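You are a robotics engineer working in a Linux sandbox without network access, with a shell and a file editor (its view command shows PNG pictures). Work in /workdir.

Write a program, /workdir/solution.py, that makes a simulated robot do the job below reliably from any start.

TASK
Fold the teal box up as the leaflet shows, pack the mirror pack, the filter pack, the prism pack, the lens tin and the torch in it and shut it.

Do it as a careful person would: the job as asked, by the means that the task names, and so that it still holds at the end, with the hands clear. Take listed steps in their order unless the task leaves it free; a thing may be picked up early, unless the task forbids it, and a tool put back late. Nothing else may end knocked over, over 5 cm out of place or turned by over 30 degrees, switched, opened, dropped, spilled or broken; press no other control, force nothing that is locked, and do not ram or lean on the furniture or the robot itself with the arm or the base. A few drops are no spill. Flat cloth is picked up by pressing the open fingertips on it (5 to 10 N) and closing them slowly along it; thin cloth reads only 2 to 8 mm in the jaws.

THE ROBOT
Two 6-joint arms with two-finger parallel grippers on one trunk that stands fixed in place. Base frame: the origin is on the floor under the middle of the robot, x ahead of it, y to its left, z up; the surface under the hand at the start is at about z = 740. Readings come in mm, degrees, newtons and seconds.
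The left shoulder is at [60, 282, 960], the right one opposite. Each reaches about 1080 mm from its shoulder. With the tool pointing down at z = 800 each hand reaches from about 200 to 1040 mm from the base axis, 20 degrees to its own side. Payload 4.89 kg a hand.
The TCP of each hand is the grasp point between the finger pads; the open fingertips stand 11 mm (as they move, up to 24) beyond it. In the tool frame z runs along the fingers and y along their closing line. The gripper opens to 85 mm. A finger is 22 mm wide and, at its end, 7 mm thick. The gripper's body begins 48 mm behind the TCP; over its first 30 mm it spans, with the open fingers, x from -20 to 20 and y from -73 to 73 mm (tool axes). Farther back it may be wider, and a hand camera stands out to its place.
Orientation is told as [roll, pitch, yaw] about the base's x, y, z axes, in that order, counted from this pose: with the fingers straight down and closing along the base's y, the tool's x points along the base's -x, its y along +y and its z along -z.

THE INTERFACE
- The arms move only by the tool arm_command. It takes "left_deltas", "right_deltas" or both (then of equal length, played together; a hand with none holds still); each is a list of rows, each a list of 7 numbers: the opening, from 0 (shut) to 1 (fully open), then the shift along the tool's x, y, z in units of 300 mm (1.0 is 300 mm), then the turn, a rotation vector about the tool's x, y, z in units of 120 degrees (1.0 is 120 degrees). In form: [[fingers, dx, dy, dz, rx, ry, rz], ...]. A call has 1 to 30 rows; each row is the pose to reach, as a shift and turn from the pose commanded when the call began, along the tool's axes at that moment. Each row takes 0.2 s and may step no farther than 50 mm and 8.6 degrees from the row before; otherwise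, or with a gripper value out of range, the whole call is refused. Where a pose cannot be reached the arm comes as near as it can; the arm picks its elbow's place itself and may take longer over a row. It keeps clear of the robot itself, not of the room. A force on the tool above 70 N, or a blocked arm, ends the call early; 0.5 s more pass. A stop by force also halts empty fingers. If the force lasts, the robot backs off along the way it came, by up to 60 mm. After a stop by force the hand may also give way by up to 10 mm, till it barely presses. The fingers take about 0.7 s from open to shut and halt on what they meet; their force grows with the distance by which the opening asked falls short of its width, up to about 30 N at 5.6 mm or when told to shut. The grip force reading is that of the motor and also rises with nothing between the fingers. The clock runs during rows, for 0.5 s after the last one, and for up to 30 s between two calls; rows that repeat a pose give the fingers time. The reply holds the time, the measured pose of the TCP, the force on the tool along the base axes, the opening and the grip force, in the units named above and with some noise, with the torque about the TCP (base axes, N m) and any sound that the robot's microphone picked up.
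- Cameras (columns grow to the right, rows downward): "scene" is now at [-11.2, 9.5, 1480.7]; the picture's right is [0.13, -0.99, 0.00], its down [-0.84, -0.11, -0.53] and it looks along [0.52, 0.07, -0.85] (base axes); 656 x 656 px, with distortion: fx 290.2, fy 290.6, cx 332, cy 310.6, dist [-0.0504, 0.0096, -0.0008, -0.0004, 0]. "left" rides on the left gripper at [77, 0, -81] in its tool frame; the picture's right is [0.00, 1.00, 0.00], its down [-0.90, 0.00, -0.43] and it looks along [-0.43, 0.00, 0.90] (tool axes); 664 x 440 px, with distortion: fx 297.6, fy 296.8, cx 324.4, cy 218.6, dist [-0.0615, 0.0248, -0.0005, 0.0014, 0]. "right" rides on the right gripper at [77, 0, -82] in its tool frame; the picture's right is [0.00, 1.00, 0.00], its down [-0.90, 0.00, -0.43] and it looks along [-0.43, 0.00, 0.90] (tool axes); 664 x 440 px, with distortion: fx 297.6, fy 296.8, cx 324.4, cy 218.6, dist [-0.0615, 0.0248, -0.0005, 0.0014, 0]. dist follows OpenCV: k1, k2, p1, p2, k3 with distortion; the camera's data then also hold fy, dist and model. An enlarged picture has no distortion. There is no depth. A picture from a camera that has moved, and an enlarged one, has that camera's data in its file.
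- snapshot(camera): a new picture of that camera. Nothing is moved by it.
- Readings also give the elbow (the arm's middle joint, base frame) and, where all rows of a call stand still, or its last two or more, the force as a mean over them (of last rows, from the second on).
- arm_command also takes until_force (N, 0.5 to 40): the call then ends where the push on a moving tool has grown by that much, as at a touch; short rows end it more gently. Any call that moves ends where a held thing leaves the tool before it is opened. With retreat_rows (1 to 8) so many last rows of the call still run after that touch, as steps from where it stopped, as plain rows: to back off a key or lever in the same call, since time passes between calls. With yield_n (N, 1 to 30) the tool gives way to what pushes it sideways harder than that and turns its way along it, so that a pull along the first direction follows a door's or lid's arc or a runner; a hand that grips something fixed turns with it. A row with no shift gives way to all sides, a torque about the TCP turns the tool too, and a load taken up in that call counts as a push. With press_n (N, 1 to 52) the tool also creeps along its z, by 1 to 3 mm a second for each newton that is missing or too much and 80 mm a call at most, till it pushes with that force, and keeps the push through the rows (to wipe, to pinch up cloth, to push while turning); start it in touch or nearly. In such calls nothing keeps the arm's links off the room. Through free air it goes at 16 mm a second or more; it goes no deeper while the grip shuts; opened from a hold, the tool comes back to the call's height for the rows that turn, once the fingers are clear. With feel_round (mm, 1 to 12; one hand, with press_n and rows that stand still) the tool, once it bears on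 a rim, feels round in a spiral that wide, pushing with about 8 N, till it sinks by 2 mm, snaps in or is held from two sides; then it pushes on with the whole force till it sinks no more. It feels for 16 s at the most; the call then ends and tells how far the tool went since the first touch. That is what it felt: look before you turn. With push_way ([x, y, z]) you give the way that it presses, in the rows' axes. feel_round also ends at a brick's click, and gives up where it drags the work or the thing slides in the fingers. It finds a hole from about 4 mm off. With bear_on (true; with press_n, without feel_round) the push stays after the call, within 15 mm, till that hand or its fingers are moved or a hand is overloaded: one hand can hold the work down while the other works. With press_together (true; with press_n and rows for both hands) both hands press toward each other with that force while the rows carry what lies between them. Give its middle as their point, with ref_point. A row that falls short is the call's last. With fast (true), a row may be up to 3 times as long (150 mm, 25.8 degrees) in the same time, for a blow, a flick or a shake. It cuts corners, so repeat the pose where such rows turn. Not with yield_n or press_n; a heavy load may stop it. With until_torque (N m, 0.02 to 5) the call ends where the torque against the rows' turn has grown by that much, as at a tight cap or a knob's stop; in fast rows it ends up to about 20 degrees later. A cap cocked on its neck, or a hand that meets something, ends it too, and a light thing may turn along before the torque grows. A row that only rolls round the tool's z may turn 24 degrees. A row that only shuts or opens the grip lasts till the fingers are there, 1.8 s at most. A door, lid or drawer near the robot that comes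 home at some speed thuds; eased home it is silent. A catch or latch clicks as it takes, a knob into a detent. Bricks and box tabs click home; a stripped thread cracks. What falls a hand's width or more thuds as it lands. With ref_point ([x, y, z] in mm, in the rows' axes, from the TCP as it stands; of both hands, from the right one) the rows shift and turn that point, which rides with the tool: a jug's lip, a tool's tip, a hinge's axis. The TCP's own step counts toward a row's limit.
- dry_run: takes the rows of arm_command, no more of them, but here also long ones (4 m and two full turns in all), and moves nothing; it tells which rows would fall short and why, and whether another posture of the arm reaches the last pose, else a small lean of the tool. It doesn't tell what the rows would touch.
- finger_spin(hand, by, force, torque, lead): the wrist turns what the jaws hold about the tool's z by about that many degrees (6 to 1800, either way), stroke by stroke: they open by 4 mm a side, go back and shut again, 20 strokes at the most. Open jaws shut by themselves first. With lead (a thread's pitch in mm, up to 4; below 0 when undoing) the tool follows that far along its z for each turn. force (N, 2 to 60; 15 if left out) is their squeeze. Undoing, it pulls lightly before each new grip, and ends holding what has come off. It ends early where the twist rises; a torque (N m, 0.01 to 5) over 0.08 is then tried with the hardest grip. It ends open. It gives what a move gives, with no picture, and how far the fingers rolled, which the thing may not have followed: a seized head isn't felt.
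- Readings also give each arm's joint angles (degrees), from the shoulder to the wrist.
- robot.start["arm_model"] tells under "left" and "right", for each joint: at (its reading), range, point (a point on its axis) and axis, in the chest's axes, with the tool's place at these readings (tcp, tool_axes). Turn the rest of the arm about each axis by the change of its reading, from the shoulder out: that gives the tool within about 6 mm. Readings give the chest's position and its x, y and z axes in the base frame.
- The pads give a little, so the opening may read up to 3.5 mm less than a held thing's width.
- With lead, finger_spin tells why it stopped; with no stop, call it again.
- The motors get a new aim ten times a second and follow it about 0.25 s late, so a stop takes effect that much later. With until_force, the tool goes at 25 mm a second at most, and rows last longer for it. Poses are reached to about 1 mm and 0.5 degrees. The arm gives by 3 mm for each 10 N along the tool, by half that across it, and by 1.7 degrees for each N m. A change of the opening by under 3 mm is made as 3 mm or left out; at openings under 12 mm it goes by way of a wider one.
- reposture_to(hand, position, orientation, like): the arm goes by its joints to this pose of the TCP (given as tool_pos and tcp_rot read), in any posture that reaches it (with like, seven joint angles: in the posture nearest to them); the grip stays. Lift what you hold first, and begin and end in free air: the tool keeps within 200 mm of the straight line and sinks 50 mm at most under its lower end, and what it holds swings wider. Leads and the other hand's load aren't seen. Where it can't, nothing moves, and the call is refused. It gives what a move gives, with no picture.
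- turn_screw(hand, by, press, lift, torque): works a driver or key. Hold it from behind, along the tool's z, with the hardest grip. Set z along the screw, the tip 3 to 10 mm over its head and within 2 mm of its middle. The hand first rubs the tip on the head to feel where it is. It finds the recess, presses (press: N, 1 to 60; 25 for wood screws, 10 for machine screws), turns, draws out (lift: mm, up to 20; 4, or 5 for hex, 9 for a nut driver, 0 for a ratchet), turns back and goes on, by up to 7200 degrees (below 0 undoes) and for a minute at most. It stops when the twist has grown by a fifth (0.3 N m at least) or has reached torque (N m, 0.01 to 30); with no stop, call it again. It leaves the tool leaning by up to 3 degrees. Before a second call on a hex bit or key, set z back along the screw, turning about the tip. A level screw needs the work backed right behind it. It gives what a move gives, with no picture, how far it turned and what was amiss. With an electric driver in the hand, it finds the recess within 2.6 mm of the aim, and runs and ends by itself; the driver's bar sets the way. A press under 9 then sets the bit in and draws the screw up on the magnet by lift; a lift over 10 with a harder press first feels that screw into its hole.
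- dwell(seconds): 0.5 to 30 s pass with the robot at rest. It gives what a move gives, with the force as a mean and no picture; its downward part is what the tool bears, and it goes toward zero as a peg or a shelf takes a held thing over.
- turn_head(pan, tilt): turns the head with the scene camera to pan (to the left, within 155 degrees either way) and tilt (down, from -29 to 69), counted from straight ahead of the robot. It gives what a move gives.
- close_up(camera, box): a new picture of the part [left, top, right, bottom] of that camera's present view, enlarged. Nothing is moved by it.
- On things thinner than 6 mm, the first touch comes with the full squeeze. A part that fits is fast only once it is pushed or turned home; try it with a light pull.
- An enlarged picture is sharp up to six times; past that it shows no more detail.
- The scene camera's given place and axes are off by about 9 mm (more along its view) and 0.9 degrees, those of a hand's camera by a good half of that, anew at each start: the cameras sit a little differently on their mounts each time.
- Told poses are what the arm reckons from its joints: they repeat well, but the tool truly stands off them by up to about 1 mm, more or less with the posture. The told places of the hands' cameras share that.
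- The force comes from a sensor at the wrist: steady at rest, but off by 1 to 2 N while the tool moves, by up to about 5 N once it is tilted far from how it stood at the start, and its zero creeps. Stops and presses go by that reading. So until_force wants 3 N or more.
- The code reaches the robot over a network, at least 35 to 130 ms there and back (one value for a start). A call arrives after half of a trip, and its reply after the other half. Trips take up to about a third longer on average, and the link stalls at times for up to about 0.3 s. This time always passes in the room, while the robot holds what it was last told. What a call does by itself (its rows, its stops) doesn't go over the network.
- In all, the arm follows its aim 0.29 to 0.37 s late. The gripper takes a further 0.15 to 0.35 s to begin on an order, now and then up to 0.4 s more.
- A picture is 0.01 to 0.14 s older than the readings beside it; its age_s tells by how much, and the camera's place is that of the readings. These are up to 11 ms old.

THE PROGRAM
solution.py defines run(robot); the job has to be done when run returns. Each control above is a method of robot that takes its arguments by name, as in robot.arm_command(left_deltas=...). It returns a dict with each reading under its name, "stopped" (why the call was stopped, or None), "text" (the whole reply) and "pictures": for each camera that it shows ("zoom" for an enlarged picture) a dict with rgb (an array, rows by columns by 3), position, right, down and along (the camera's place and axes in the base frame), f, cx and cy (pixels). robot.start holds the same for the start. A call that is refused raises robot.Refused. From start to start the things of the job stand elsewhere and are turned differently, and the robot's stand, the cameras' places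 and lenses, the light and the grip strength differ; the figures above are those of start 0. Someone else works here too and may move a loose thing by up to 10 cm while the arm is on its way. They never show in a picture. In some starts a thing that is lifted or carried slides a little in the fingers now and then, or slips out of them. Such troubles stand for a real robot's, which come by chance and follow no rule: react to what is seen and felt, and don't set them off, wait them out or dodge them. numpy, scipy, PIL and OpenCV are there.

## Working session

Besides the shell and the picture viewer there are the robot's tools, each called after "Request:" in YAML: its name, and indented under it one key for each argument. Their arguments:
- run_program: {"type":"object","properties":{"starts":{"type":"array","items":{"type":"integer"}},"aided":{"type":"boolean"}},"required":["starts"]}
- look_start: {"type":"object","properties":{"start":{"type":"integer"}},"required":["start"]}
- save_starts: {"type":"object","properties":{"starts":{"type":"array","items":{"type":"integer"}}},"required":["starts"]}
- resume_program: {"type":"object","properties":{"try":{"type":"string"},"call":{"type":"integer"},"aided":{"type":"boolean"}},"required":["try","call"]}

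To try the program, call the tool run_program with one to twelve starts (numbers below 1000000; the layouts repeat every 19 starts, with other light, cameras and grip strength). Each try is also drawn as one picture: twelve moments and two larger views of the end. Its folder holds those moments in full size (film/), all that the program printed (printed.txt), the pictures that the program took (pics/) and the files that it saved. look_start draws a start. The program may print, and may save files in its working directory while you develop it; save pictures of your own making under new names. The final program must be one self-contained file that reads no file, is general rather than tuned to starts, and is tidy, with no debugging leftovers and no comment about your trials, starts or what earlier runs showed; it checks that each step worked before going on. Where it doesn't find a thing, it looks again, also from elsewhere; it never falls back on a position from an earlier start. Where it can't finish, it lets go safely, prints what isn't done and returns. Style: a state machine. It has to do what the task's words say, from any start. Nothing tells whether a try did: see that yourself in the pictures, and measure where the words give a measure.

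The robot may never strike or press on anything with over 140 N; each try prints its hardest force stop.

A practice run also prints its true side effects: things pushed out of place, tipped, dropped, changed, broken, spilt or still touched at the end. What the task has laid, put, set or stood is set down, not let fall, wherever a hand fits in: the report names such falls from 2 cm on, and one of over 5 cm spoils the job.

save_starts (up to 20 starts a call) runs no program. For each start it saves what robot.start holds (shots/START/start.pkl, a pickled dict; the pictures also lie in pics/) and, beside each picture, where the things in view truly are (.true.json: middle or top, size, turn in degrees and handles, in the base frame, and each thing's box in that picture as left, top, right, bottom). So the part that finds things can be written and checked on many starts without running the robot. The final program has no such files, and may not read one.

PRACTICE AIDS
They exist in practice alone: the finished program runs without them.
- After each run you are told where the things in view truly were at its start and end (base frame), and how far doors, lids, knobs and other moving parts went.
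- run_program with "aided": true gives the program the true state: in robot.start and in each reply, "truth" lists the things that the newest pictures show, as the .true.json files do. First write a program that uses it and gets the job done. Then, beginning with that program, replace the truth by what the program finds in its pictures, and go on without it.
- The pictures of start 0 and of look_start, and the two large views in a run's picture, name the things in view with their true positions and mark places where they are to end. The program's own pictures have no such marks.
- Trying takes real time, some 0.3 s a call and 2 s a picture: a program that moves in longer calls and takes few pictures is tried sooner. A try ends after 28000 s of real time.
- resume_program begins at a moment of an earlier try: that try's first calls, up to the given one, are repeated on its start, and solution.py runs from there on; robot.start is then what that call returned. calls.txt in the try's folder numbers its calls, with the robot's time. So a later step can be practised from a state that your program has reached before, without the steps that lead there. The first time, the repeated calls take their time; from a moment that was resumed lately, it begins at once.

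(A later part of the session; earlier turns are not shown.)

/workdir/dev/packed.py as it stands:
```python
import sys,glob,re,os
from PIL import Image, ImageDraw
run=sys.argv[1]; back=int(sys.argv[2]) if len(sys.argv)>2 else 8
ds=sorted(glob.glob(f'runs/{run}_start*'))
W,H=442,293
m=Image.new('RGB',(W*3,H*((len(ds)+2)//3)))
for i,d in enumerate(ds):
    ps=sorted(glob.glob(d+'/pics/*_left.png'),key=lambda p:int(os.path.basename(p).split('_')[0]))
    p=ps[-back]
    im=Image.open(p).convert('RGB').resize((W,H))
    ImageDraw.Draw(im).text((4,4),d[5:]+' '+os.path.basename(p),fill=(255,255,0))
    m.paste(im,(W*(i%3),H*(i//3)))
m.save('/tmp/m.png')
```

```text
truly, parts that move: teal box right side turns from 90 (shut) to 0 (open) degrees: 0 at the start, 0 to 145.3 on the way, 89.2 at the end; teal box back wall turns from 90 (shut) to 0 (open) degrees: -0 at the start, -0.2 to 90.3 on the way, 88.6 at the end; teal box front wall turns from 90 (shut) to 0 (open) degrees: -0 at the start, -0 to 91.2 on the way, 89.4 at the end; teal box left side turns from 90 (shut) to 0 (open) degrees: 0 at the start, 0 to 147.6 on the way, 89.3 at the end; teal box right back ear turns from 90 (shut) to 0 (open) degrees: 0 at the start, -25.7 to 147.4 on the way, 89.5 at the end; teal box wall top turns from 90 (shut) to 0 (open) degrees: -0 at the start, -0 to 97.4 on the way, 90.5 at the end; teal box right front ear turns from 90 (shut) to 0 (open) degrees: -0 at the start, -25.8 to 137.2 on the way, 89.6 at the end; teal box inner wall turns from 90 (shut) to 0 (open) degrees: 0 at the start, 0 to 109 on the way, 88.7 at the end
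The box is packed and shut.

start 275: the program ran to its end; ended at 1263 s after 572 calls; force stops 0; side effects: none; picture: runs/088_start275/film.png
truly, at the start (base frame, mm): teal box middle [570.0, 221.0, 741.0], turned -83.0 degrees; mirror pack middle [539.0, -159.0, 753.0], turned -96.0 degrees; teal box inside top [572.0, 221.0, 743.0], turned -83.0 degrees; filter pack middle [529.0, -249.0, 752.0], turned -96.0 degrees; prism pack middle [454.0, -150.0, 755.0], turned -96.0 degrees; lens tin middle [445.0, -240.0, 753.0], turned -96.0 degrees; torch middle [365.0, -187.0, 753.0], turned -96.0 degrees; teal box right side middle [584.0, 111.0, 741.0], turned to 0.0 degrees (shut 90.0, open 0.0); teal box right back ear middle [699.0, 126.0, 741.0], turned to 0.0 degrees (shut 90.0, open 0.0); teal box back wall middle [685.0, 236.0, 741.0], turned to -0.0 degrees (shut 90.0, open 0.0); teal box right front ear middle [468.0, 96.0, 741.0], turned to -0.0 degrees (shut 90.0, open 0.0); teal box front wall middle [455.0, 206.0, 741.0], turned to -0.0 degrees (shut 90.0, open 0.0); blue cloth middle [661.0, -408.0, 766.0], its own corners [[783.0, -405.0, 745.0], [675.0, -445.0, 745.0], [540.0, -435.0, 764.0], [673.0, -415.0, 792.0]], 20% lying open; teal box right lid wing middle [811.0, 151.0, 741.0], turned to 0.0 degrees (shut 90.0, open 0.0); teal box left side middle [556.0, 330.0, 741.0], turned to 0.0 degrees (shut 90.0, open 0.0); teal box wall top middle [428.0, 202.0, 741.0], turned to -0.0 degrees (shut 90.0, open 0.0)
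truly, at the end (base frame, mm): teal box middle [437.0, 295.0, 741.0], turned -90.0 degrees; teal box inside top [439.0, 295.0, 743.0], turned -90.0 degrees; cream goods tray middle [450.0, -195.0, 746.0], turned -96.0 degrees; teal box left lid wing middle [439.0, 378.0, 771.0], turned to 87.8 degrees (shut 90.0, open 0.0); teal box left side middle [437.0, 382.0, 766.0], turned to 89.7 degrees (shut 90.0, open 0.0); teal box lid middle [443.0, 295.0, 790.0], turned to 90.3 degrees (shut 90.0, open 0.0); teal box right side middle [437.0, 208.0, 766.0], turned to 89.3 degrees (shut 90.0, open 0.0); teal box right lid wing middle [440.0, 212.0, 771.0], turned to 87.7 degrees (shut 90.0, open 0.0); orange t-shirt middle [695.0, 655.0, 746.0], its own corners (two of the hem, then the upper outer ends) [[861.0, 779.0, 742.0], [528.0, 779.0, 742.0], [626.0, 676.0, 745.0], [763.0, 672.0, 745.0]], the middle of its top edge [695.0, 755.0, 746.0], 49% lying open; teal box wall top middle [349.0, 295.0, 789.0], turned to 91.6 degrees (shut 90.0, open 0.0); teal box back wall middle [529.0, 295.0, 766.0], turned to 89.6 degrees (shut 90.0, open 0.0); teal box lid flap middle [356.0, 295.0, 770.0], turned to 89.7 degrees (shut 90.0, open 0.0); teal box inner wall middle [353.0, 295.0, 766.0], turned to 87.6 degrees (shut 90.0, open 0.0); teal box front wall middle [346.0, 295.0, 766.0], turned to 89.4 degrees (shut 90.0, open 0.0)
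truly, parts that move: teal box right side turns from 90 (shut) to 0 (open) degrees: 0 at the start, 0 to 145.4 on the way, 89.3 at the end; teal box right back ear turns from 90 (shut) to 0 (open) degrees: 0 at the start, -25.9 to 144.1 on the way, 89.6 at the end; teal box back wall turns from 90 (shut) to 0 (open) degrees: -0 at the start, -0.2 to 90.4 on the way, 89.6 at the end; teal box right front ear turns from 90 (shut) to 0 (open) degrees: -0 at the start, -25.9 to 137.2 on the way, 89.6 at the end; teal box front wall turns from 90 (shut) to 0 (open) degrees: -0 at the start, -0 to 91 on the way, 89.4 at the end; teal box right lid wing turns from 90 (shut) to 0 (open) degrees: 0 at the start, 0 to 127.1 on the way, 87.7 at the end; teal box left side turns from 90 (shut) to 0 (open) degrees: 0 at the start, 0 to 148 on the way, 89.7 at the end; teal box wall top turns from 90 (shut) to 0 (open) degrees: -0 at the start, -0 to 98.1 on the way, 91.6 at the end
pack_good: the filter pack is not in the fingers
The box is packed and shut.

start 276: the program ran to its end; ended at 1307 s after 568 calls; force stops 0; side effects: none; picture: runs/088_start276/film.png
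truly, at the start (base frame, mm): teal box middle [405.0, 253.0, 741.0], turned -77.0 degrees; mirror pack middle [489.0, 39.0, 753.0], turned -89.0 degrees; teal box inside top [407.0, 253.0, 743.0], turned -77.0 degrees; filter pack middle [489.0, -51.0, 752.0], turned -89.0 degrees; prism pack middle [404.0, 38.0, 755.0], turned -89.0 degrees; lens tin middle [404.0, -52.0, 753.0], turned -89.0 degrees; torch middle [319.0, -8.0, 753.0], turned -89.0 degrees; teal box left lid wing middle [606.0, 403.0, 741.0], turned to 0.0 degrees (shut 90.0, open 0.0); teal box lid middle [625.0, 304.0, 741.0], turned to 0.0 degrees (shut 90.0, open 0.0); blue cloth middle [661.0, -309.0, 766.0], its own corners [[783.0, -305.0, 745.0], [675.0, -345.0, 745.0], [540.0, -335.0, 764.0], [673.0, -315.0, 792.0]], 20% lying open; teal box left back ear middle [492.0, 386.0, 741.0], turned to 0.0 degrees (shut 90.0, open 0.0); teal box lid flap middle [729.0, 328.0, 741.0], turned to 0.0 degrees (shut 90.0, open 0.0); kit box leaflet middle [935.0, -115.0, 873.0], turned -90.0 degrees; teal box back wall middle [518.0, 279.0, 741.0], turned to -0.0 degrees (shut 90.0, open 0.0); cream goods tray middle [404.0, -7.0, 746.0], turned -89.0 degrees; teal box right lid wing middle [651.0, 206.0, 741.0], turned to 0.0 degrees (shut 90.0, open 0.0)
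truly, at the end (base frame, mm): teal box middle [437.0, 295.0, 741.0], turned -88.0 degrees; teal box inside top [438.0, 295.0, 743.0], turned -88.0 degrees; cream goods tray middle [404.0, -7.0, 746.0], turned -89.0 degrees; teal box left lid wing middle [436.0, 378.0, 771.0], turned to 87.7 degrees (shut 90.0, open 0.0); teal box left side middle [434.0, 382.0, 766.0], turned to 89.5 degrees (shut 90.0, open 0.0); teal box lid middle [442.0, 295.0, 789.0], turned to 90.7 degrees (shut 90.0, open 0.0); teal box right side middle [440.0, 208.0, 766.0], turned to 89.5 degrees (shut 90.0, open 0.0); teal box right lid wing middle [442.0, 212.0, 771.0], turned to 87.7 degrees (shut 90.0, open 0.0); teal box wall top middle [348.0, 292.0, 789.0], turned to 93.1 degrees (shut 90.0, open 0.0); teal box back wall middle [529.0, 298.0, 766.0], turned to 89.3 degrees (shut 90.0, open 0.0); teal box lid flap middle [356.0, 292.0, 770.0], turned to 89.3 degrees (shut 90.0, open 0.0); teal box inner wall middle [352.0, 292.0, 765.0], turned to 86.1 degrees (shut 90.0, open 0.0); teal box front wall middle [345.0, 292.0, 766.0], turned to 89.4 degrees (shut 90.0, open 0.0); orange t-shirt middle [695.0, 755.0, 746.0], its own corners (two of the hem, then the upper outer ends) [[861.0, 879.0, 742.0], [529.0, 879.0, 742.0], [626.0, 776.0, 745.0], [764.0, 771.0, 745.0]], the middle of its top edge [695.0, 855.0, 746.0], 49% lying open; blue cloth middle [661.0, -309.0, 766.0], its own corners [[783.0, -305.0, 745.0], [675.0, -345.0, 745.0], [540.0, -335.0, 764.0], [673.0, -315.0, 792.0]], 20% lying open; grey tray middle [685.0, -335.0, 752.0], turned 180.0 degrees
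truly, parts that move: teal box left lid wing turns from 90 (shut) to 0 (open) degrees: 0 at the start, 0 to 128.1 on the way, 87.7 at the end; teal box lid turns from 90 (shut) to 0 (open) degrees: 0 at the start, -0.2 to 90.7 on the way, 90.7 at the end; teal box left back ear turns from 90 (shut) to 0 (open) degrees: 0 at the start, -28 to 143.7 on the way, 89.5 at the end; teal box lid flap turns from 90 (shut) to 0 (open) degrees: 0 at the start, 0 to 125 on the way, 89.3 at the end; teal box back wall turns from 90 (shut) to 0 (open) degrees: -0 at the start, -0 to 90.5 on the way, 89.3 at the end; teal box right lid wing turns from 90 (shut) to 0 (open) degrees: 0 at the start, 0 to 127.5 on the way, 87.7 at the end; teal box right side turns from 90 (shut) to 0 (open) degrees: 0 at the start, 0 to 146.6 on the way, 89.5 at the end; teal box right front ear turns from 90 (shut) to 0 (open) degrees: -0 at the start, -27.9 to 137.2 on the way, 89.6 at the end
pack_good: the filter pack is not in the fingers
The box is packed and shut.

start 277: the program ran to its end; ended at 1198 s after 541 calls; force stops 0; side effects: none; picture: runs/088_start277/film.png
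truly, at the start (base frame, mm): teal box middle [548.0, 190.0, 741.0], turned -24.0 degrees; mirror pack middle [521.0, -118.0, 753.0], turned -83.0 degrees; teal box inside top [549.0, 191.0, 743.0], turned -24.0 degrees; filter pack middle [532.0, -208.0, 752.0], turned -83.0 degrees; prism pack middle [437.0, -128.0, 755.0], turned -83.0 degrees; lens tin middle [447.0, -218.0, 753.0], turned -83.0 degrees; torch middle [358.0, -183.0, 753.0], turned -83.0 degrees; blue cloth middle [661.0, -408.0, 766.0], its own corners [[783.0, -405.0, 745.0], [675.0, -445.0, 745.0], [540.0, -435.0, 764.0], [673.0, -415.0, 792.0]], 20% lying open; teal box right side middle [649.0, 144.0, 741.0], turned to 0.0 degrees (shut 90.0, open 0.0); teal box right back ear middle [696.0, 249.0, 741.0], turned to 0.0 degrees (shut 90.0, open 0.0); teal box back wall middle [596.0, 295.0, 741.0], turned to -0.0 degrees (shut 90.0, open 0.0); teal box right front ear middle [601.0, 37.0, 741.0], turned to -0.0 degrees (shut 90.0, open 0.0); grey tray middle [685.0, -435.0, 752.0], turned -180.0 degrees; teal box front wall middle [501.0, 84.0, 741.0], turned to -0.0 degrees (shut 90.0, open 0.0); teal box wall top middle [489.0, 59.0, 741.0], turned to -0.0 degrees (shut 90.0, open 0.0); teal box left side middle [447.0, 235.0, 741.0], turned to 0.0 degrees (shut 90.0, open 0.0)
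truly, at the end (base frame, mm): teal box middle [436.0, 292.0, 741.0], turned -90.0 degrees; teal box inside top [437.0, 292.0, 743.0], turned -90.0 degrees; cream goods tray middle [442.0, -173.0, 746.0], turned -83.0 degrees; teal box left lid wing middle [439.0, 375.0, 771.0], turned to 87.8 degrees (shut 90.0, open 0.0); teal box left side middle [436.0, 379.0, 766.0], turned to 89.6 degrees (shut 90.0, open 0.0); teal box lid middle [441.0, 292.0, 789.0], turned to 91.1 degrees (shut 90.0, open 0.0); teal box right side middle [435.0, 206.0, 766.0], turned to 89.2 degrees (shut 90.0, open 0.0); teal box right lid wing middle [438.0, 210.0, 771.0], turned to 87.7 degrees (shut 90.0, open 0.0); orange t-shirt middle [697.0, 654.0, 746.0], its own corners (two of the hem, then the upper outer ends) [[861.0, 779.0, 742.0], [528.0, 774.0, 742.0], [630.0, 674.0, 745.0], [763.0, 672.0, 745.0]], the middle of its top edge [695.0, 755.0, 746.0], 50% lying open; teal box wall top middle [347.0, 293.0, 790.0], turned to 89.7 degrees (shut 90.0, open 0.0); teal box back wall middle [528.0, 292.0, 766.0], turned to 89.0 degrees (shut 90.0, open 0.0); teal box lid flap middle [355.0, 293.0, 770.0], turned to 88.9 degrees (shut 90.0, open 0.0); teal box inner wall middle [351.0, 293.0, 766.0], turned to 89.4 degrees (shut 90.0, open 0.0); teal box front wall middle [344.0, 293.0, 766.0], turned to 89.4 degrees (shut 90.0, open 0.0)
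truly, parts that move: teal box right side turns from 90 (shut) to 0 (open) degrees: 0 at the start, 0 to 144.6 on the way, 89.2 at the end; teal box right back ear turns from 90 (shut) to 0 (open) degrees: 0 at the start, -23.6 to 147.1 on the way, 89.5 at the end; teal box back wall turns from 90 (shut) to 0 (open) degrees: -0 at the start, -0 to 90.5 on the way, 89 at the end; teal box right front ear turns from 90 (shut) to 0 (open) degrees: -0 at the start, -23.6 to 136.7 on the way, 89.6 at the end; teal box front wall turns from 90 (shut) to 0 (open) degrees: -0 at the start, -0 to 91.1 on the way, 89.4 at the end; teal box wall top turns from 90 (shut) to 0 (open) degrees: -0 at the start, -0 to 97.7 on the way, 89.7 at the end; teal box left side turns from 90 (shut) to 0 (open) degrees: 0 at the start, 0 to 146.7 on the way, 89.6 at the end; teal box inner wall turns from 90 (shut) to 0 (open) degrees: 0 at the start, 0 to 108.9 on the way, 89.4 at the end
The box is packed and shut.

start 278: the program ran to its end; ended at 1199 s after 520 calls; force stops 0; side effects: none; picture: runs/088_start278/film.png
truly, at the start (base frame, mm): teal box middle [447.0, 220.0, 741.0], turned -58.0 degrees; mirror pack middle [396.0, -66.0, 753.0], turned -1.0 degrees; teal box inside top [448.0, 221.0, 743.0], turned -58.0 degrees; filter pack middle [486.0, -67.0, 752.0], turned -1.0 degrees; prism pack middle [395.0, -151.0, 755.0], turned -1.0 degrees; lens tin middle [485.0, -152.0, 753.0], turned -1.0 degrees; torch middle [439.0, -237.0, 753.0], turned -1.0 degrees; blue cloth middle [711.0, -359.0, 766.0], its own corners [[833.0, -355.0, 745.0], [725.0, -395.0, 745.0], [590.0, -385.0, 764.0], [723.0, -365.0, 792.0]], 20% lying open; cream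 goods tray middle [440.0, -152.0, 746.0], turned -1.0 degrees; teal box back wall middle [545.0, 282.0, 741.0], turned to -0.0 degrees (shut 90.0, open 0.0); grey tray middle [735.0, -385.0, 752.0], turned 180.0 degrees; teal box right back ear middle [603.0, 188.0, 741.0], turned to 0.0 degrees (shut 90.0, open 0.0); teal box lid middle [639.0, 340.0, 741.0], turned to 0.0 degrees (shut 90.0, open 0.0); teal box right lid wing middle [695.0, 256.0, 741.0], turned to 0.0 degrees (shut 90.0, open 0.0); teal box left back ear middle [486.0, 375.0, 741.0], turned to 0.0 degrees (shut 90.0, open 0.0); teal box right side middle [505.0, 126.0, 741.0], turned to 0.0 degrees (shut 90.0, open 0.0)
truly, at the end (base frame, mm): teal box middle [435.0, 295.0, 741.0], turned -90.0 degrees; teal box inside top [437.0, 295.0, 743.0], turned -90.0 degrees; cream goods tray middle [440.0, -152.0, 746.0], turned -1.0 degrees; teal box left lid wing middle [437.0, 378.0, 771.0], turned to 87.7 degrees (shut 90.0, open 0.0); teal box left side middle [435.0, 382.0, 766.0], turned to 89.6 degrees (shut 90.0, open 0.0); teal box lid middle [440.0, 295.0, 789.0], turned to 90.6 degrees (shut 90.0, open 0.0); teal box right side middle [435.0, 208.0, 766.0], turned to 89.4 degrees (shut 90.0, open 0.0); teal box right lid wing middle [437.0, 212.0, 771.0], turned to 87.7 degrees (shut 90.0, open 0.0); teal box wall top middle [346.0, 295.0, 790.0], turned to 90.5 degrees (shut 90.0, open 0.0); teal box back wall middle [527.0, 295.0, 766.0], turned to 89.4 degrees (shut 90.0, open 0.0); teal box lid flap middle [354.0, 295.0, 770.0], turned to 89.4 degrees (shut 90.0, open 0.0); teal box inner wall middle [350.0, 295.0, 766.0], turned to 88.6 degrees (shut 90.0, open 0.0); teal box front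 wall middle [343.0, 295.0, 766.0], turned to 89.4 degrees (shut 90.0, open 0.0); orange t-shirt middle [745.0, 705.0, 746.0], its own corners (two of the hem, then the upper outer ends) [[911.0, 829.0, 742.0], [579.0, 829.0, 742.0], [676.0, 726.0, 745.0], [814.0, 721.0, 745.0]], the middle of its top edge [745.0, 805.0, 746.0], 49% lying open; blue cloth middle [711.0, -359.0, 766.0], its own corners [[833.0, -355.0, 745.0], [725.0, -395.0, 745.0], [590.0, -385.0, 764.0], [723.0, -365.0, 792.0]], 20% lying open
truly, parts that move: teal box back wall turns from 90 (shut) to 0 (open) degrees: -0 at the start, -0.1 to 90.5 on the way, 89.4 at the end; teal box right back ear turns from 90 (shut) to 0 (open) degrees: 0 at the start, -27.7 to 148.2 on the way, 89.5 at the end; teal box lid turns from 90 (shut) to 0 (open) degrees: 0 at the start, -0.2 to 90.6 on the way, 90.6 at the end; teal box right lid wing turns from 90 (shut) to 0 (open) degrees: 0 at the start, 0 to 126.9 on the way, 87.7 at the end; teal box left back ear turns from 90 (shut) to 0 (open) degrees: 0 at the start, -28.1 to 146 on the way, 89.5 at the end; teal box right side turns from 90 (shut) to 0 (open) degrees: 0 at the start, 0 to 146 on the way, 89.4 at the end; teal box right front ear turns from 90 (shut) to 0 (open) degrees: -0 at the start, -27.7 to 135.8 on the way, 89.6 at the end; teal box wall top turns from 90 (shut) to 0 (open) degrees: -0 at the start, -0 to 97.7 on the way, 90.5 at the end
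The box is packed and shut.

start 279: the program ran to its end; ended at 1288 s after 554 calls; force stops 0; side effects: none; picture: runs/088_start279/film.png
truly, at the start (base frame, mm): teal box middle [478.0, 216.0, 741.0], turned -101.0 degrees; mirror pack middle [574.0, -78.0, 753.0], turned -88.0 degrees; teal box inside top [480.0, 215.0, 743.0], turned -101.0 degrees; filter pack middle [577.0, -168.0, 752.0], turned -88.0 degrees; prism pack middle [489.0, -80.0, 755.0], turned -88.0 degrees; lens tin middle [492.0, -170.0, 753.0], turned -88.0 degrees; torch middle [405.0, -128.0, 753.0], turned -88.0 degrees; blue cloth middle [711.0, -359.0, 766.0], its own corners [[833.0, -355.0, 745.0], [725.0, -395.0, 745.0], [590.0, -385.0, 764.0], [723.0, -365.0, 792.0]], 20% lying open; grey tray middle [735.0, -385.0, 752.0], turned 180.0 degrees; teal box back wall middle [591.0, 193.0, 741.0], turned to -0.0 degrees (shut 90.0, open 0.0); kit box leaflet middle [985.0, -165.0, 873.0], turned -90.0 degrees; teal box right back ear middle [569.0, 85.0, 741.0], turned to 0.0 degrees (shut 90.0, open 0.0); teal box right side middle [456.0, 107.0, 741.0], turned to 0.0 degrees (shut 90.0, open 0.0); cream goods tray middle [490.0, -125.0, 746.0], turned -88.0 degrees; teal box left back ear middle [613.0, 301.0, 741.0], turned to 0.0 degrees (shut 90.0, open 0.0); teal box left side middle [500.0, 324.0, 741.0], turned to 0.0 degrees (shut 90.0, open 0.0)
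truly, at the end (base frame, mm): teal box middle [436.0, 298.0, 741.0], turned -89.0 degrees; teal box inside top [437.0, 298.0, 743.0], turned -89.0 degrees; cream goods tray middle [491.0, -125.0, 746.0], turned -88.0 degrees; teal box left lid wing middle [438.0, 381.0, 771.0], turned to 87.8 degrees (shut 90.0, open 0.0); teal box left side middle [435.0, 384.0, 766.0], turned to 89.8 degrees (shut 90.0, open 0.0); teal box lid middle [442.0, 298.0, 789.0], turned to 91.7 degrees (shut 90.0, open 0.0); teal box right side middle [437.0, 211.0, 766.0], turned to 89.5 degrees (shut 90.0, open 0.0); teal box right lid wing middle [440.0, 215.0, 771.0], turned to 87.7 degrees (shut 90.0, open 0.0); teal box wall top middle [347.0, 297.0, 789.0], turned to 92.1 degrees (shut 90.0, open 0.0); teal box back wall middle [528.0, 299.0, 766.0], turned to 88.4 degrees (shut 90.0, open 0.0); teal box lid flap middle [355.0, 297.0, 769.0], turned to 88.1 degrees (shut 90.0, open 0.0); teal box inner wall middle [351.0, 297.0, 766.0], turned to 87.1 degrees (shut 90.0, open 0.0); teal box front wall middle [344.0, 297.0, 766.0], turned to 89.4 degrees (shut 90.0, open 0.0); orange t-shirt middle [745.0, 705.0, 746.0], its own corners (two of the hem, then the upper outer ends) [[911.0, 829.0, 742.0], [579.0, 829.0, 742.0], [676.0, 726.0, 745.0], [814.0, 721.0, 745.0]], the middle of its top edge [745.0, 805.0, 746.0], 49% lying open; blue cloth middle [711.0, -359.0, 766.0], its own corners [[833.0, -355.0, 745.0], [725.0, -395.0, 745.0], [590.0, -385.0, 764.0], [723.0, -365.0, 792.0]], 20% lying open
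truly, parts that move: teal box back wall turns from 90 (shut) to 0 (open) degrees: -0 at the start, -0.2 to 90.5 on the way, 88.4 at the end; teal box right back ear turns from 90 (shut) to 0 (open) degrees: 0 at the start, -27.9 to 145.4 on the way, 89.5 at the end; teal box right side turns from 90 (shut) to 0 (open) degrees: 0 at the start, 0 to 146.7 on the way, 89.5 at the end; teal box left back ear turns from 90 (shut) to 0 (open) degrees: 0 at the start, -27.9 to 145.9 on the way, 89.5 at the end; teal box left side turns from 90 (shut) to 0 (open) degrees: 0 at the start, 0 to 146.7 on the way, 89.8 at the end; teal box lid turns from 90 (shut) to 0 (open) degrees: 0 at the start, -0.2 to 91.7 on the way, 91.7 at the end; teal box right lid wing turns from 90 (shut) to 0 (open) degrees: 0 at the start, 0 to 127.4 on the way, 87.7 at the end; teal box front wall turns from 90 (shut) to 0 (open) degrees: -0 at the start, -0 to 91.2 on the way, 89.4 at the end
pack_good: a good has slipped out of the fingers
The box is packed and shut.

start 280: the program ran to its end; ended at 1281 s after 584 calls; force stops 0; side effects: none; picture: runs/088_start280/film.png
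truly, at the start (base frame, mm): teal box middle [530.0, 247.0, 741.0], turned -122.0 degrees; mirror pack middle [443.0, -186.0, 753.0], turned 178.0 degrees; teal box inside top [531.0, 246.0, 743.0], turned -122.0 degrees; filter pack middle [353.0, -183.0, 752.0], turned 178.0 degrees; prism pack middle [446.0, -101.0, 755.0], turned 178.0 degrees; lens tin middle [356.0, -98.0, 753.0], turned 178.0 degrees; torch middle [404.0, -15.0, 753.0], turned 178.0 degrees; teal box back wall middle [628.0, 186.0, 741.0], turned to -0.0 degrees (shut 90.0, open 0.0); teal box left back ear middle [686.0, 280.0, 741.0], turned to 0.0 degrees (shut 90.0, open 0.0); teal box left side middle [588.0, 341.0, 741.0], turned to 0.0 degrees (shut 90.0, open 0.0); blue cloth middle [661.0, -358.0, 766.0], its own corners [[783.0, -355.0, 745.0], [675.0, -395.0, 745.0], [540.0, -385.0, 764.0], [673.0, -365.0, 792.0]], 20% lying open; teal box right back ear middle [569.0, 92.0, 741.0], turned to 0.0 degrees (shut 90.0, open 0.0); teal box lid middle [722.0, 127.0, 741.0], turned to 0.0 degrees (shut 90.0, open 0.0); grey tray middle [685.0, -385.0, 752.0], turned -180.0 degrees; teal box right side middle [471.0, 153.0, 741.0], turned to 0.0 degrees (shut 90.0, open 0.0); teal box left lid wing middle [778.0, 211.0, 741.0], turned to 0.0 degrees (shut 90.0, open 0.0)
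truly, at the end (base frame, mm): teal box middle [433.0, 291.0, 741.0], turned -91.0 degrees; teal box inside top [434.0, 291.0, 743.0], turned -91.0 degrees; cream goods tray middle [401.0, -100.0, 746.0], turned 178.0 degrees; teal box left lid wing middle [438.0, 374.0, 770.0], turned to 87.7 degrees (shut 90.0, open 0.0); teal box left side middle [435.0, 378.0, 766.0], turned to 89.5 degrees (shut 90.0, open 0.0); teal box right side middle [431.0, 205.0, 766.0], turned to 89.4 degrees (shut 90.0, open 0.0); teal box lid middle [439.0, 291.0, 789.0], turned to 92.5 degrees (shut 90.0, open 0.0); teal box right lid wing middle [434.0, 209.0, 770.0], turned to 87.7 degrees (shut 90.0, open 0.0); teal box wall top middle [344.0, 293.0, 789.0], turned to 91.7 degrees (shut 90.0, open 0.0); teal box back wall middle [525.0, 289.0, 766.0], turned to 88.0 degrees (shut 90.0, open 0.0); teal box lid flap middle [352.0, 293.0, 768.0], turned to 87.3 degrees (shut 90.0, open 0.0); teal box inner wall middle [348.0, 293.0, 766.0], turned to 87.5 degrees (shut 90.0, open 0.0); orange t-shirt middle [695.0, 705.0, 746.0], its own corners (two of the hem, then the upper outer ends) [[861.0, 829.0, 742.0], [528.0, 829.0, 742.0], [626.0, 726.0, 745.0], [763.0, 722.0, 745.0]], the middle of its top edge [695.0, 805.0, 746.0], 49% lying open; teal box front wall middle [341.0, 293.0, 766.0], turned to 89.4 degrees (shut 90.0, open 0.0); blue cloth middle [661.0, -358.0, 766.0], its own corners [[783.0, -355.0, 745.0], [675.0, -395.0, 745.0], [540.0, -385.0, 764.0], [673.0, -365.0, 792.0]], 20% lying open
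truly, parts that move: teal box back wall turns from 90 (shut) to 0 (open) degrees: -0 at the start, -0.1 to 90.4 on the way, 88 at the end; teal box left back ear turns from 90 (shut) to 0 (open) degrees: 0 at the start, -28.1 to 142.1 on the way, 89.4 at the end; teal box left side turns from 90 (shut) to 0 (open) degrees: 0 at the start, 0 to 146.8 on the way, 89.5 at the end; teal box right back ear turns from 90 (shut) to 0 (open) degrees: 0 at the start, -23.5 to 146.3 on the way, 89.4 at the end; teal box lid turns from 90 (shut) to 0 (open) degrees: 0 at the start, -0.2 to 92.5 on the way, 92.5 at the end; teal box right side turns from 90 (shut) to 0 (open) degrees: 0 at the start, 0 to 144.5 on the way, 89.4 at the end; teal box left lid wing turns from 90 (shut) to 0 (open) degrees: 0 at the start, 0 to 128.6 on the way, 87.7 at the end; teal box front wall turns from 90 (shut) to 0 (open) degrees: -0 at the start, -0 to 91.5 on the way, 89.4 at the end
pack_good: a good has slipped out of the fingers
pack_good: the fingers don't get round the mirror pack
The box is packed and shut.

start 281: the program ran to its end; ended at 1214 s after 521 calls; force stops 0; side effects: none; picture: runs/088_start281/film.png
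truly, at the start (base frame, mm): teal box middle [436.0, 217.0, 741.0], turned -85.0 degrees; mirror pack middle [479.0, -84.0, 753.0], turned -94.0 degrees; teal box inside top [438.0, 217.0, 743.0], turned -85.0 degrees; filter pack middle [473.0, -174.0, 752.0], turned -94.0 degrees; prism pack middle [394.0, -79.0, 755.0], turned -94.0 degrees; lens tin middle [388.0, -168.0, 753.0], turned -94.0 degrees; torch middle [306.0, -118.0, 753.0], turned -94.0 degrees; kit box leaflet middle [889.0, -174.0, 873.0], turned -90.0 degrees; teal box lid middle [662.0, 235.0, 741.0], turned to 0.0 degrees (shut 90.0, open 0.0); teal box lid flap middle [768.0, 244.0, 741.0], turned to 0.0 degrees (shut 90.0, open 0.0); teal box left lid wing middle [657.0, 336.0, 741.0], turned to 0.0 degrees (shut 90.0, open 0.0); teal box right lid wing middle [673.0, 135.0, 741.0], turned to 0.0 degrees (shut 90.0, open 0.0); blue cloth middle [611.0, -359.0, 766.0], its own corners [[733.0, -355.0, 745.0], [625.0, -395.0, 745.0], [490.0, -385.0, 764.0], [623.0, -365.0, 792.0]], 20% lying open; teal box back wall middle [552.0, 226.0, 741.0], turned to -0.0 degrees (shut 90.0, open 0.0); grey tray middle [635.0, -385.0, 752.0], turned 180.0 degrees; teal box left back ear middle [542.0, 336.0, 741.0], turned to 0.0 degrees (shut 90.0, open 0.0)
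truly, at the end (base frame, mm): teal box middle [444.0, 295.0, 741.0], turned -90.0 degrees; teal box inside top [446.0, 295.0, 743.0], turned -90.0 degrees; cream goods tray middle [391.0, -123.0, 746.0], turned -94.0 degrees; teal box left lid wing middle [448.0, 378.0, 770.0], turned to 87.7 degrees (shut 90.0, open 0.0); teal box left side middle [444.0, 382.0, 766.0], turned to 89.5 degrees (shut 90.0, open 0.0); orange t-shirt middle [645.0, 705.0, 746.0], its own corners (two of the hem, then the upper outer ends) [[811.0, 829.0, 742.0], [479.0, 829.0, 742.0], [576.0, 726.0, 745.0], [714.0, 721.0, 745.0]], the middle of its top edge [645.0, 805.0, 746.0], 49% lying open; teal box lid middle [451.0, 296.0, 789.0], turned to 92.5 degrees (shut 90.0, open 0.0); teal box right side middle [445.0, 209.0, 766.0], turned to 89.4 degrees (shut 90.0, open 0.0); teal box right lid wing middle [449.0, 213.0, 770.0], turned to 87.7 degrees (shut 90.0, open 0.0); teal box wall top middle [356.0, 295.0, 789.0], turned to 92.0 degrees (shut 90.0, open 0.0); teal box lid flap middle [364.0, 295.0, 769.0], turned to 87.1 degrees (shut 90.0, open 0.0); teal box back wall middle [537.0, 296.0, 766.0], turned to 87.6 degrees (shut 90.0, open 0.0); teal box inner wall middle [360.0, 295.0, 766.0], turned to 87.1 degrees (shut 90.0, open 0.0); teal box front wall middle [353.0, 295.0, 766.0], turned to 89.4 degrees (shut 90.0, open 0.0); blue cloth middle [611.0, -359.0, 766.0], its own corners [[733.0, -355.0, 745.0], [625.0, -395.0, 745.0], [490.0, -385.0, 764.0], [623.0, -365.0, 792.0]], 20% lying open; grey tray middle [635.0, -385.0, 752.0], turned 180.0 degrees
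truly, parts that move: teal box lid turns from 90 (shut) to 0 (open) degrees: 0 at the start, -0.2 to 92.5 on the way, 92.5 at the end; teal box lid flap turns from 90 (shut) to 0 (open) degrees: 0 at the start, -0.7 to 122.1 on the way, 87.1 at the end; teal box left lid wing turns from 90 (shut) to 0 (open) degrees: 0 at the start, 0 to 128 on the way, 87.7 at the end; teal box right lid wing turns from 90 (shut) to 0 (open) degrees: 0 at the start, 0 to 126.4 on the way, 87.7 at the end; teal box back wall turns from 90 (shut) to 0 (open) degrees: -0 at the start, -0.2 to 89.5 on the way, 87.6 at the end; teal box left back ear turns from 90 (shut) to 0 (open) degrees: 0 at the start, -27.9 to 145.8 on the way, 89.4 at the end; teal box right side turns from 90 (shut) to 0 (open) degrees: 0 at the start, 0 to 146.4 on the way, 89.4 at the end; teal box right back ear turns from 90 (shut) to 0 (open) degrees: 0 at the start, -27.9 to 147.8 on the way, 89.4 at the end
The box is packed and shut.

start 282: the program ran to its end; ended at 1229 s after 532 calls; force stops 0; side effects: none; picture: runs/088_start282/film.png
truly, at the start (base frame, mm): teal box middle [508.0, 238.0, 741.0], turned 24.0 degrees; mirror pack middle [302.0, -56.0, 753.0], turned -9.0 degrees; teal box inside top [507.0, 239.0, 743.0], turned 24.0 degrees; filter pack middle [391.0, -70.0, 752.0], turned -9.0 degrees; prism pack middle [289.0, -140.0, 755.0], turned -9.0 degrees; lens tin middle [378.0, -154.0, 753.0], turned -9.0 degrees; torch middle [320.0, -231.0, 753.0], turned -9.0 degrees; blue cloth middle [611.0, -359.0, 766.0], its own corners [[733.0, -355.0, 745.0], [625.0, -395.0, 745.0], [490.0, -385.0, 764.0], [623.0, -365.0, 792.0]], 20% lying open; cream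 goods tray middle [333.0, -147.0, 746.0], turned -9.0 degrees; grey tray middle [635.0, -385.0, 752.0], turned 180.0 degrees; teal box front wall middle [555.0, 132.0, 741.0], turned to -0.0 degrees (shut 90.0, open 0.0); teal box wall top middle [567.0, 107.0, 741.0], turned to -0.0 degrees (shut 90.0, open 0.0); teal box inner wall middle [578.0, 83.0, 741.0], turned to 0.0 degrees (shut 90.0, open 0.0); teal box left front ear middle [455.0, 85.0, 741.0], turned to -0.0 degrees (shut 90.0, open 0.0); teal box right front ear middle [657.0, 176.0, 741.0], turned to -0.0 degrees (shut 90.0, open 0.0); teal box left side middle [407.0, 192.0, 741.0], turned to 0.0 degrees (shut 90.0, open 0.0)
truly, at the end (base frame, mm): teal box middle [437.0, 294.0, 741.0], turned -88.0 degrees; teal box inside top [439.0, 295.0, 743.0], turned -88.0 degrees; cream goods tray middle [333.0, -147.0, 746.0], turned -9.0 degrees; teal box left lid wing middle [438.0, 377.0, 771.0], turned to 87.8 degrees (shut 90.0, open 0.0); teal box left side middle [434.0, 381.0, 766.0], turned to 89.6 degrees (shut 90.0, open 0.0); orange t-shirt middle [645.0, 705.0, 746.0], its own corners (two of the hem, then the upper outer ends) [[811.0, 829.0, 742.0], [479.0, 829.0, 742.0], [577.0, 726.0, 745.0], [714.0, 721.0, 745.0]], the middle of its top edge [645.0, 805.0, 746.0], 49% lying open; teal box lid middle [443.0, 295.0, 790.0], turned to 91.5 degrees (shut 90.0, open 0.0); teal box right side middle [440.0, 208.0, 766.0], turned to 89.4 degrees (shut 90.0, open 0.0); teal box right lid wing middle [443.0, 212.0, 771.0], turned to 87.7 degrees (shut 90.0, open 0.0); teal box wall top middle [349.0, 292.0, 789.0], turned to 90.8 degrees (shut 90.0, open 0.0); teal box back wall middle [529.0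, 297.0, 766.0], turned to 88.5 degrees (shut 90.0, open 0.0); teal box lid flap middle [356.0, 292.0, 770.0], turned to 88.3 degrees (shut 90.0, open 0.0); teal box inner wall middle [352.0, 292.0, 766.0], turned to 88.3 degrees (shut 90.0, open 0.0); teal box front wall middle [345.0, 292.0, 766.0], turned to 89.4 degrees (shut 90.0, open 0.0); blue cloth middle [611.0, -359.0, 766.0], its own corners [[733.0, -355.0, 745.0], [625.0, -395.0, 745.0], [490.0, -385.0, 764.0], [623.0, -365.0, 792.0]], 20% lying open; grey tray middle [635.0, -385.0, 752.0], turned 180.0 degrees
truly, parts that move: teal box front wall turns from 90 (shut) to 0 (open) degrees: -0 at the start, -0 to 90.7 on the way, 89.4 at the end; teal box wall top turns from 90 (shut) to 0 (open) degrees: -0 at the start, -0 to 97.8 on the way, 90.8 at the end; teal box inner wall turns from 90 (shut) to 0 (open) degrees: 0 at the start, 0 to 108.4 on the way, 88.3 at the end; teal box left front ear turns from 90 (shut) to 0 (open) degrees: -0 at the start, -27.9 to 135.9 on the way, 89.6 at the end; teal box right front ear turns from 90 (shut) to 0 (open) degrees: -0 at the start, -26.2 to 135.3 on the way, 89.6 at the end; teal box left side turns from 90 (shut) to 0 (open) degrees: 0 at the start, 0 to 146.6 on the way, 89.6 at the end; teal box right side turns from 90 (shut) to 0 (open) degrees: 0 at the start, 0 to 145.5 on the way, 89.4 at the end; teal box back wall turns from 90 (shut) to 0 (open) degrees: -0 at the start, -0.4 to 90.2 on the way, 88.5 at the end
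The box is packed and shut.

start 283: the program ran to its end; ended at 1290 s after 587 calls; force stops 0; side effects: none; picture: runs/088_start283/film.png
truly, at the start (base frame, mm): teal box middle [526.0, 225.0, 741.0], turned -70.0 degrees; mirror pack middle [334.0, -20.0, 753.0], turned 0.0 degrees; teal box inside top [527.0, 225.0, 743.0], turned -70.0 degrees; filter pack middle [424.0, -20.0, 752.0], turned 0.0 degrees; prism pack middle [334.0, -105.0, 755.0], turned 0.0 degrees; lens tin middle [424.0, -105.0, 753.0], turned 0.0 degrees; torch middle [379.0, -190.0, 753.0], turned 0.0 degrees; teal box right side middle [563.0, 121.0, 741.0], turned to 0.0 degrees (shut 90.0, open 0.0); teal box front wall middle [417.0, 185.0, 741.0], turned to -0.0 degrees (shut 90.0, open 0.0); teal box right front ear middle [453.0, 81.0, 741.0], turned to -0.0 degrees (shut 90.0, open 0.0); teal box right back ear middle [672.0, 160.0, 741.0], turned to 0.0 degrees (shut 90.0, open 0.0); teal box back wall middle [635.0, 264.0, 741.0], turned to -0.0 degrees (shut 90.0, open 0.0); teal box wall top middle [391.0, 176.0, 741.0], turned to -0.0 degrees (shut 90.0, open 0.0); teal box left side middle [488.0, 329.0, 741.0], turned to 0.0 degrees (shut 90.0, open 0.0); teal box inner wall middle [366.0, 167.0, 741.0], turned to 0.0 degrees (shut 90.0, open 0.0); blue cloth middle [611.0, -359.0, 766.0], its own corners [[733.0, -355.0, 745.0], [625.0, -395.0, 745.0], [490.0, -385.0, 764.0], [623.0, -365.0, 792.0]], 20% lying open
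truly, at the end (base frame, mm): teal box middle [432.0, 294.0, 741.0], turned -89.0 degrees; teal box inside top [433.0, 294.0, 743.0], turned -89.0 degrees; cream goods tray middle [379.0, -105.0, 746.0], turned 0.0 degrees; teal box left lid wing middle [434.0, 376.0, 770.0], turned to 87.7 degrees (shut 90.0, open 0.0); teal box left side middle [430.0, 380.0, 766.0], turned to 89.4 degrees (shut 90.0, open 0.0); orange t-shirt middle [645.0, 705.0, 746.0], its own corners (two of the hem, then the upper outer ends) [[811.0, 829.0, 742.0], [479.0, 829.0, 742.0], [576.0, 726.0, 745.0], [714.0, 721.0, 745.0]], the middle of its top edge [645.0, 805.0, 746.0], 49% lying open; teal box lid middle [438.0, 294.0, 789.0], turned to 92.6 degrees (shut 90.0, open 0.0); teal box right side middle [433.0, 207.0, 766.0], turned to 89.4 degrees (shut 90.0, open 0.0); teal box right lid wing middle [437.0, 211.0, 770.0], turned to 87.7 degrees (shut 90.0, open 0.0); teal box wall top middle [343.0, 292.0, 789.0], turned to 91.6 degrees (shut 90.0, open 0.0); teal box back wall middle [524.0, 295.0, 766.0], turned to 87.9 degrees (shut 90.0, open 0.0); teal box lid flap middle [351.0, 292.0, 769.0], turned to 87.2 degrees (shut 90.0, open 0.0); teal box inner wall middle [347.0, 292.0, 766.0], turned to 87.6 degrees (shut 90.0, open 0.0); teal box front wall middle [340.0, 292.0, 766.0], turned to 89.4 degrees (shut 90.0, open 0.0); blue cloth middle [611.0, -359.0, 766.0], its own corners [[733.0, -355.0, 745.0], [625.0, -395.0, 745.0], [490.0, -385.0, 764.0], [623.0, -365.0, 792.0]], 20% lying open; grey tray middle [635.0, -385.0, 752.0], turned 180.0 degrees
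truly, parts that move: teal box right side turns from 90 (shut) to 0 (open) degrees: 0 at the start, 0 to 145.4 on the way, 89.4 at the end; teal box front wall turns from 90 (shut) to 0 (open) degrees: -0 at the start, -0 to 91.1 on the way, 89.4 at the end; teal box right front ear turns from 90 (shut) to 0 (open) degrees: -0 at the start, -25.9 to 137.5 on the way, 89.6 at the end; teal box right back ear turns from 90 (shut) to 0 (open) degrees: 0 at the start, -25.8 to 145.4 on the way, 89.4 at the end; teal box back wall turns from 90 (shut) to 0 (open) degrees: -0 at the start, -0.2 to 90.5 on the way, 87.9 at the end; teal box wall top turns from 90 (shut) to 0 (open) degrees: -0 at the start, -0 to 97 on the way, 91.6 at the end; teal box left side turns from 90 (shut) to 0 (open) degrees: 0 at the start, 0 to 146.6 on the way, 89.4 at the end; teal box inner wall turns from 90 (shut) to 0 (open) degrees: 0 at the start, 0 to 100.2 on the way, 87.6 at the end
pack_good: the lens tin is not in the fingers
The box is packed and shut.
```

```bash
cd /workdir; python3 dev/packed.py 088 7; for d in runs/088_start*; do echo $d $(grep -c dwell $d/calls.txt) $(wc -l < $d/calls.txt); done
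```

```text
runs/088_start272 15 524
runs/088_start273 15 559
runs/088_start274 15 539
runs/088_start275 15 572
runs/088_start276 15 568
runs/088_start277 15 541
runs/088_start278 15 520
runs/088_start279 15 554
runs/088_start280 15 584
runs/088_start281 15 521
runs/088_start282 15 532
runs/088_start283 15 587
```

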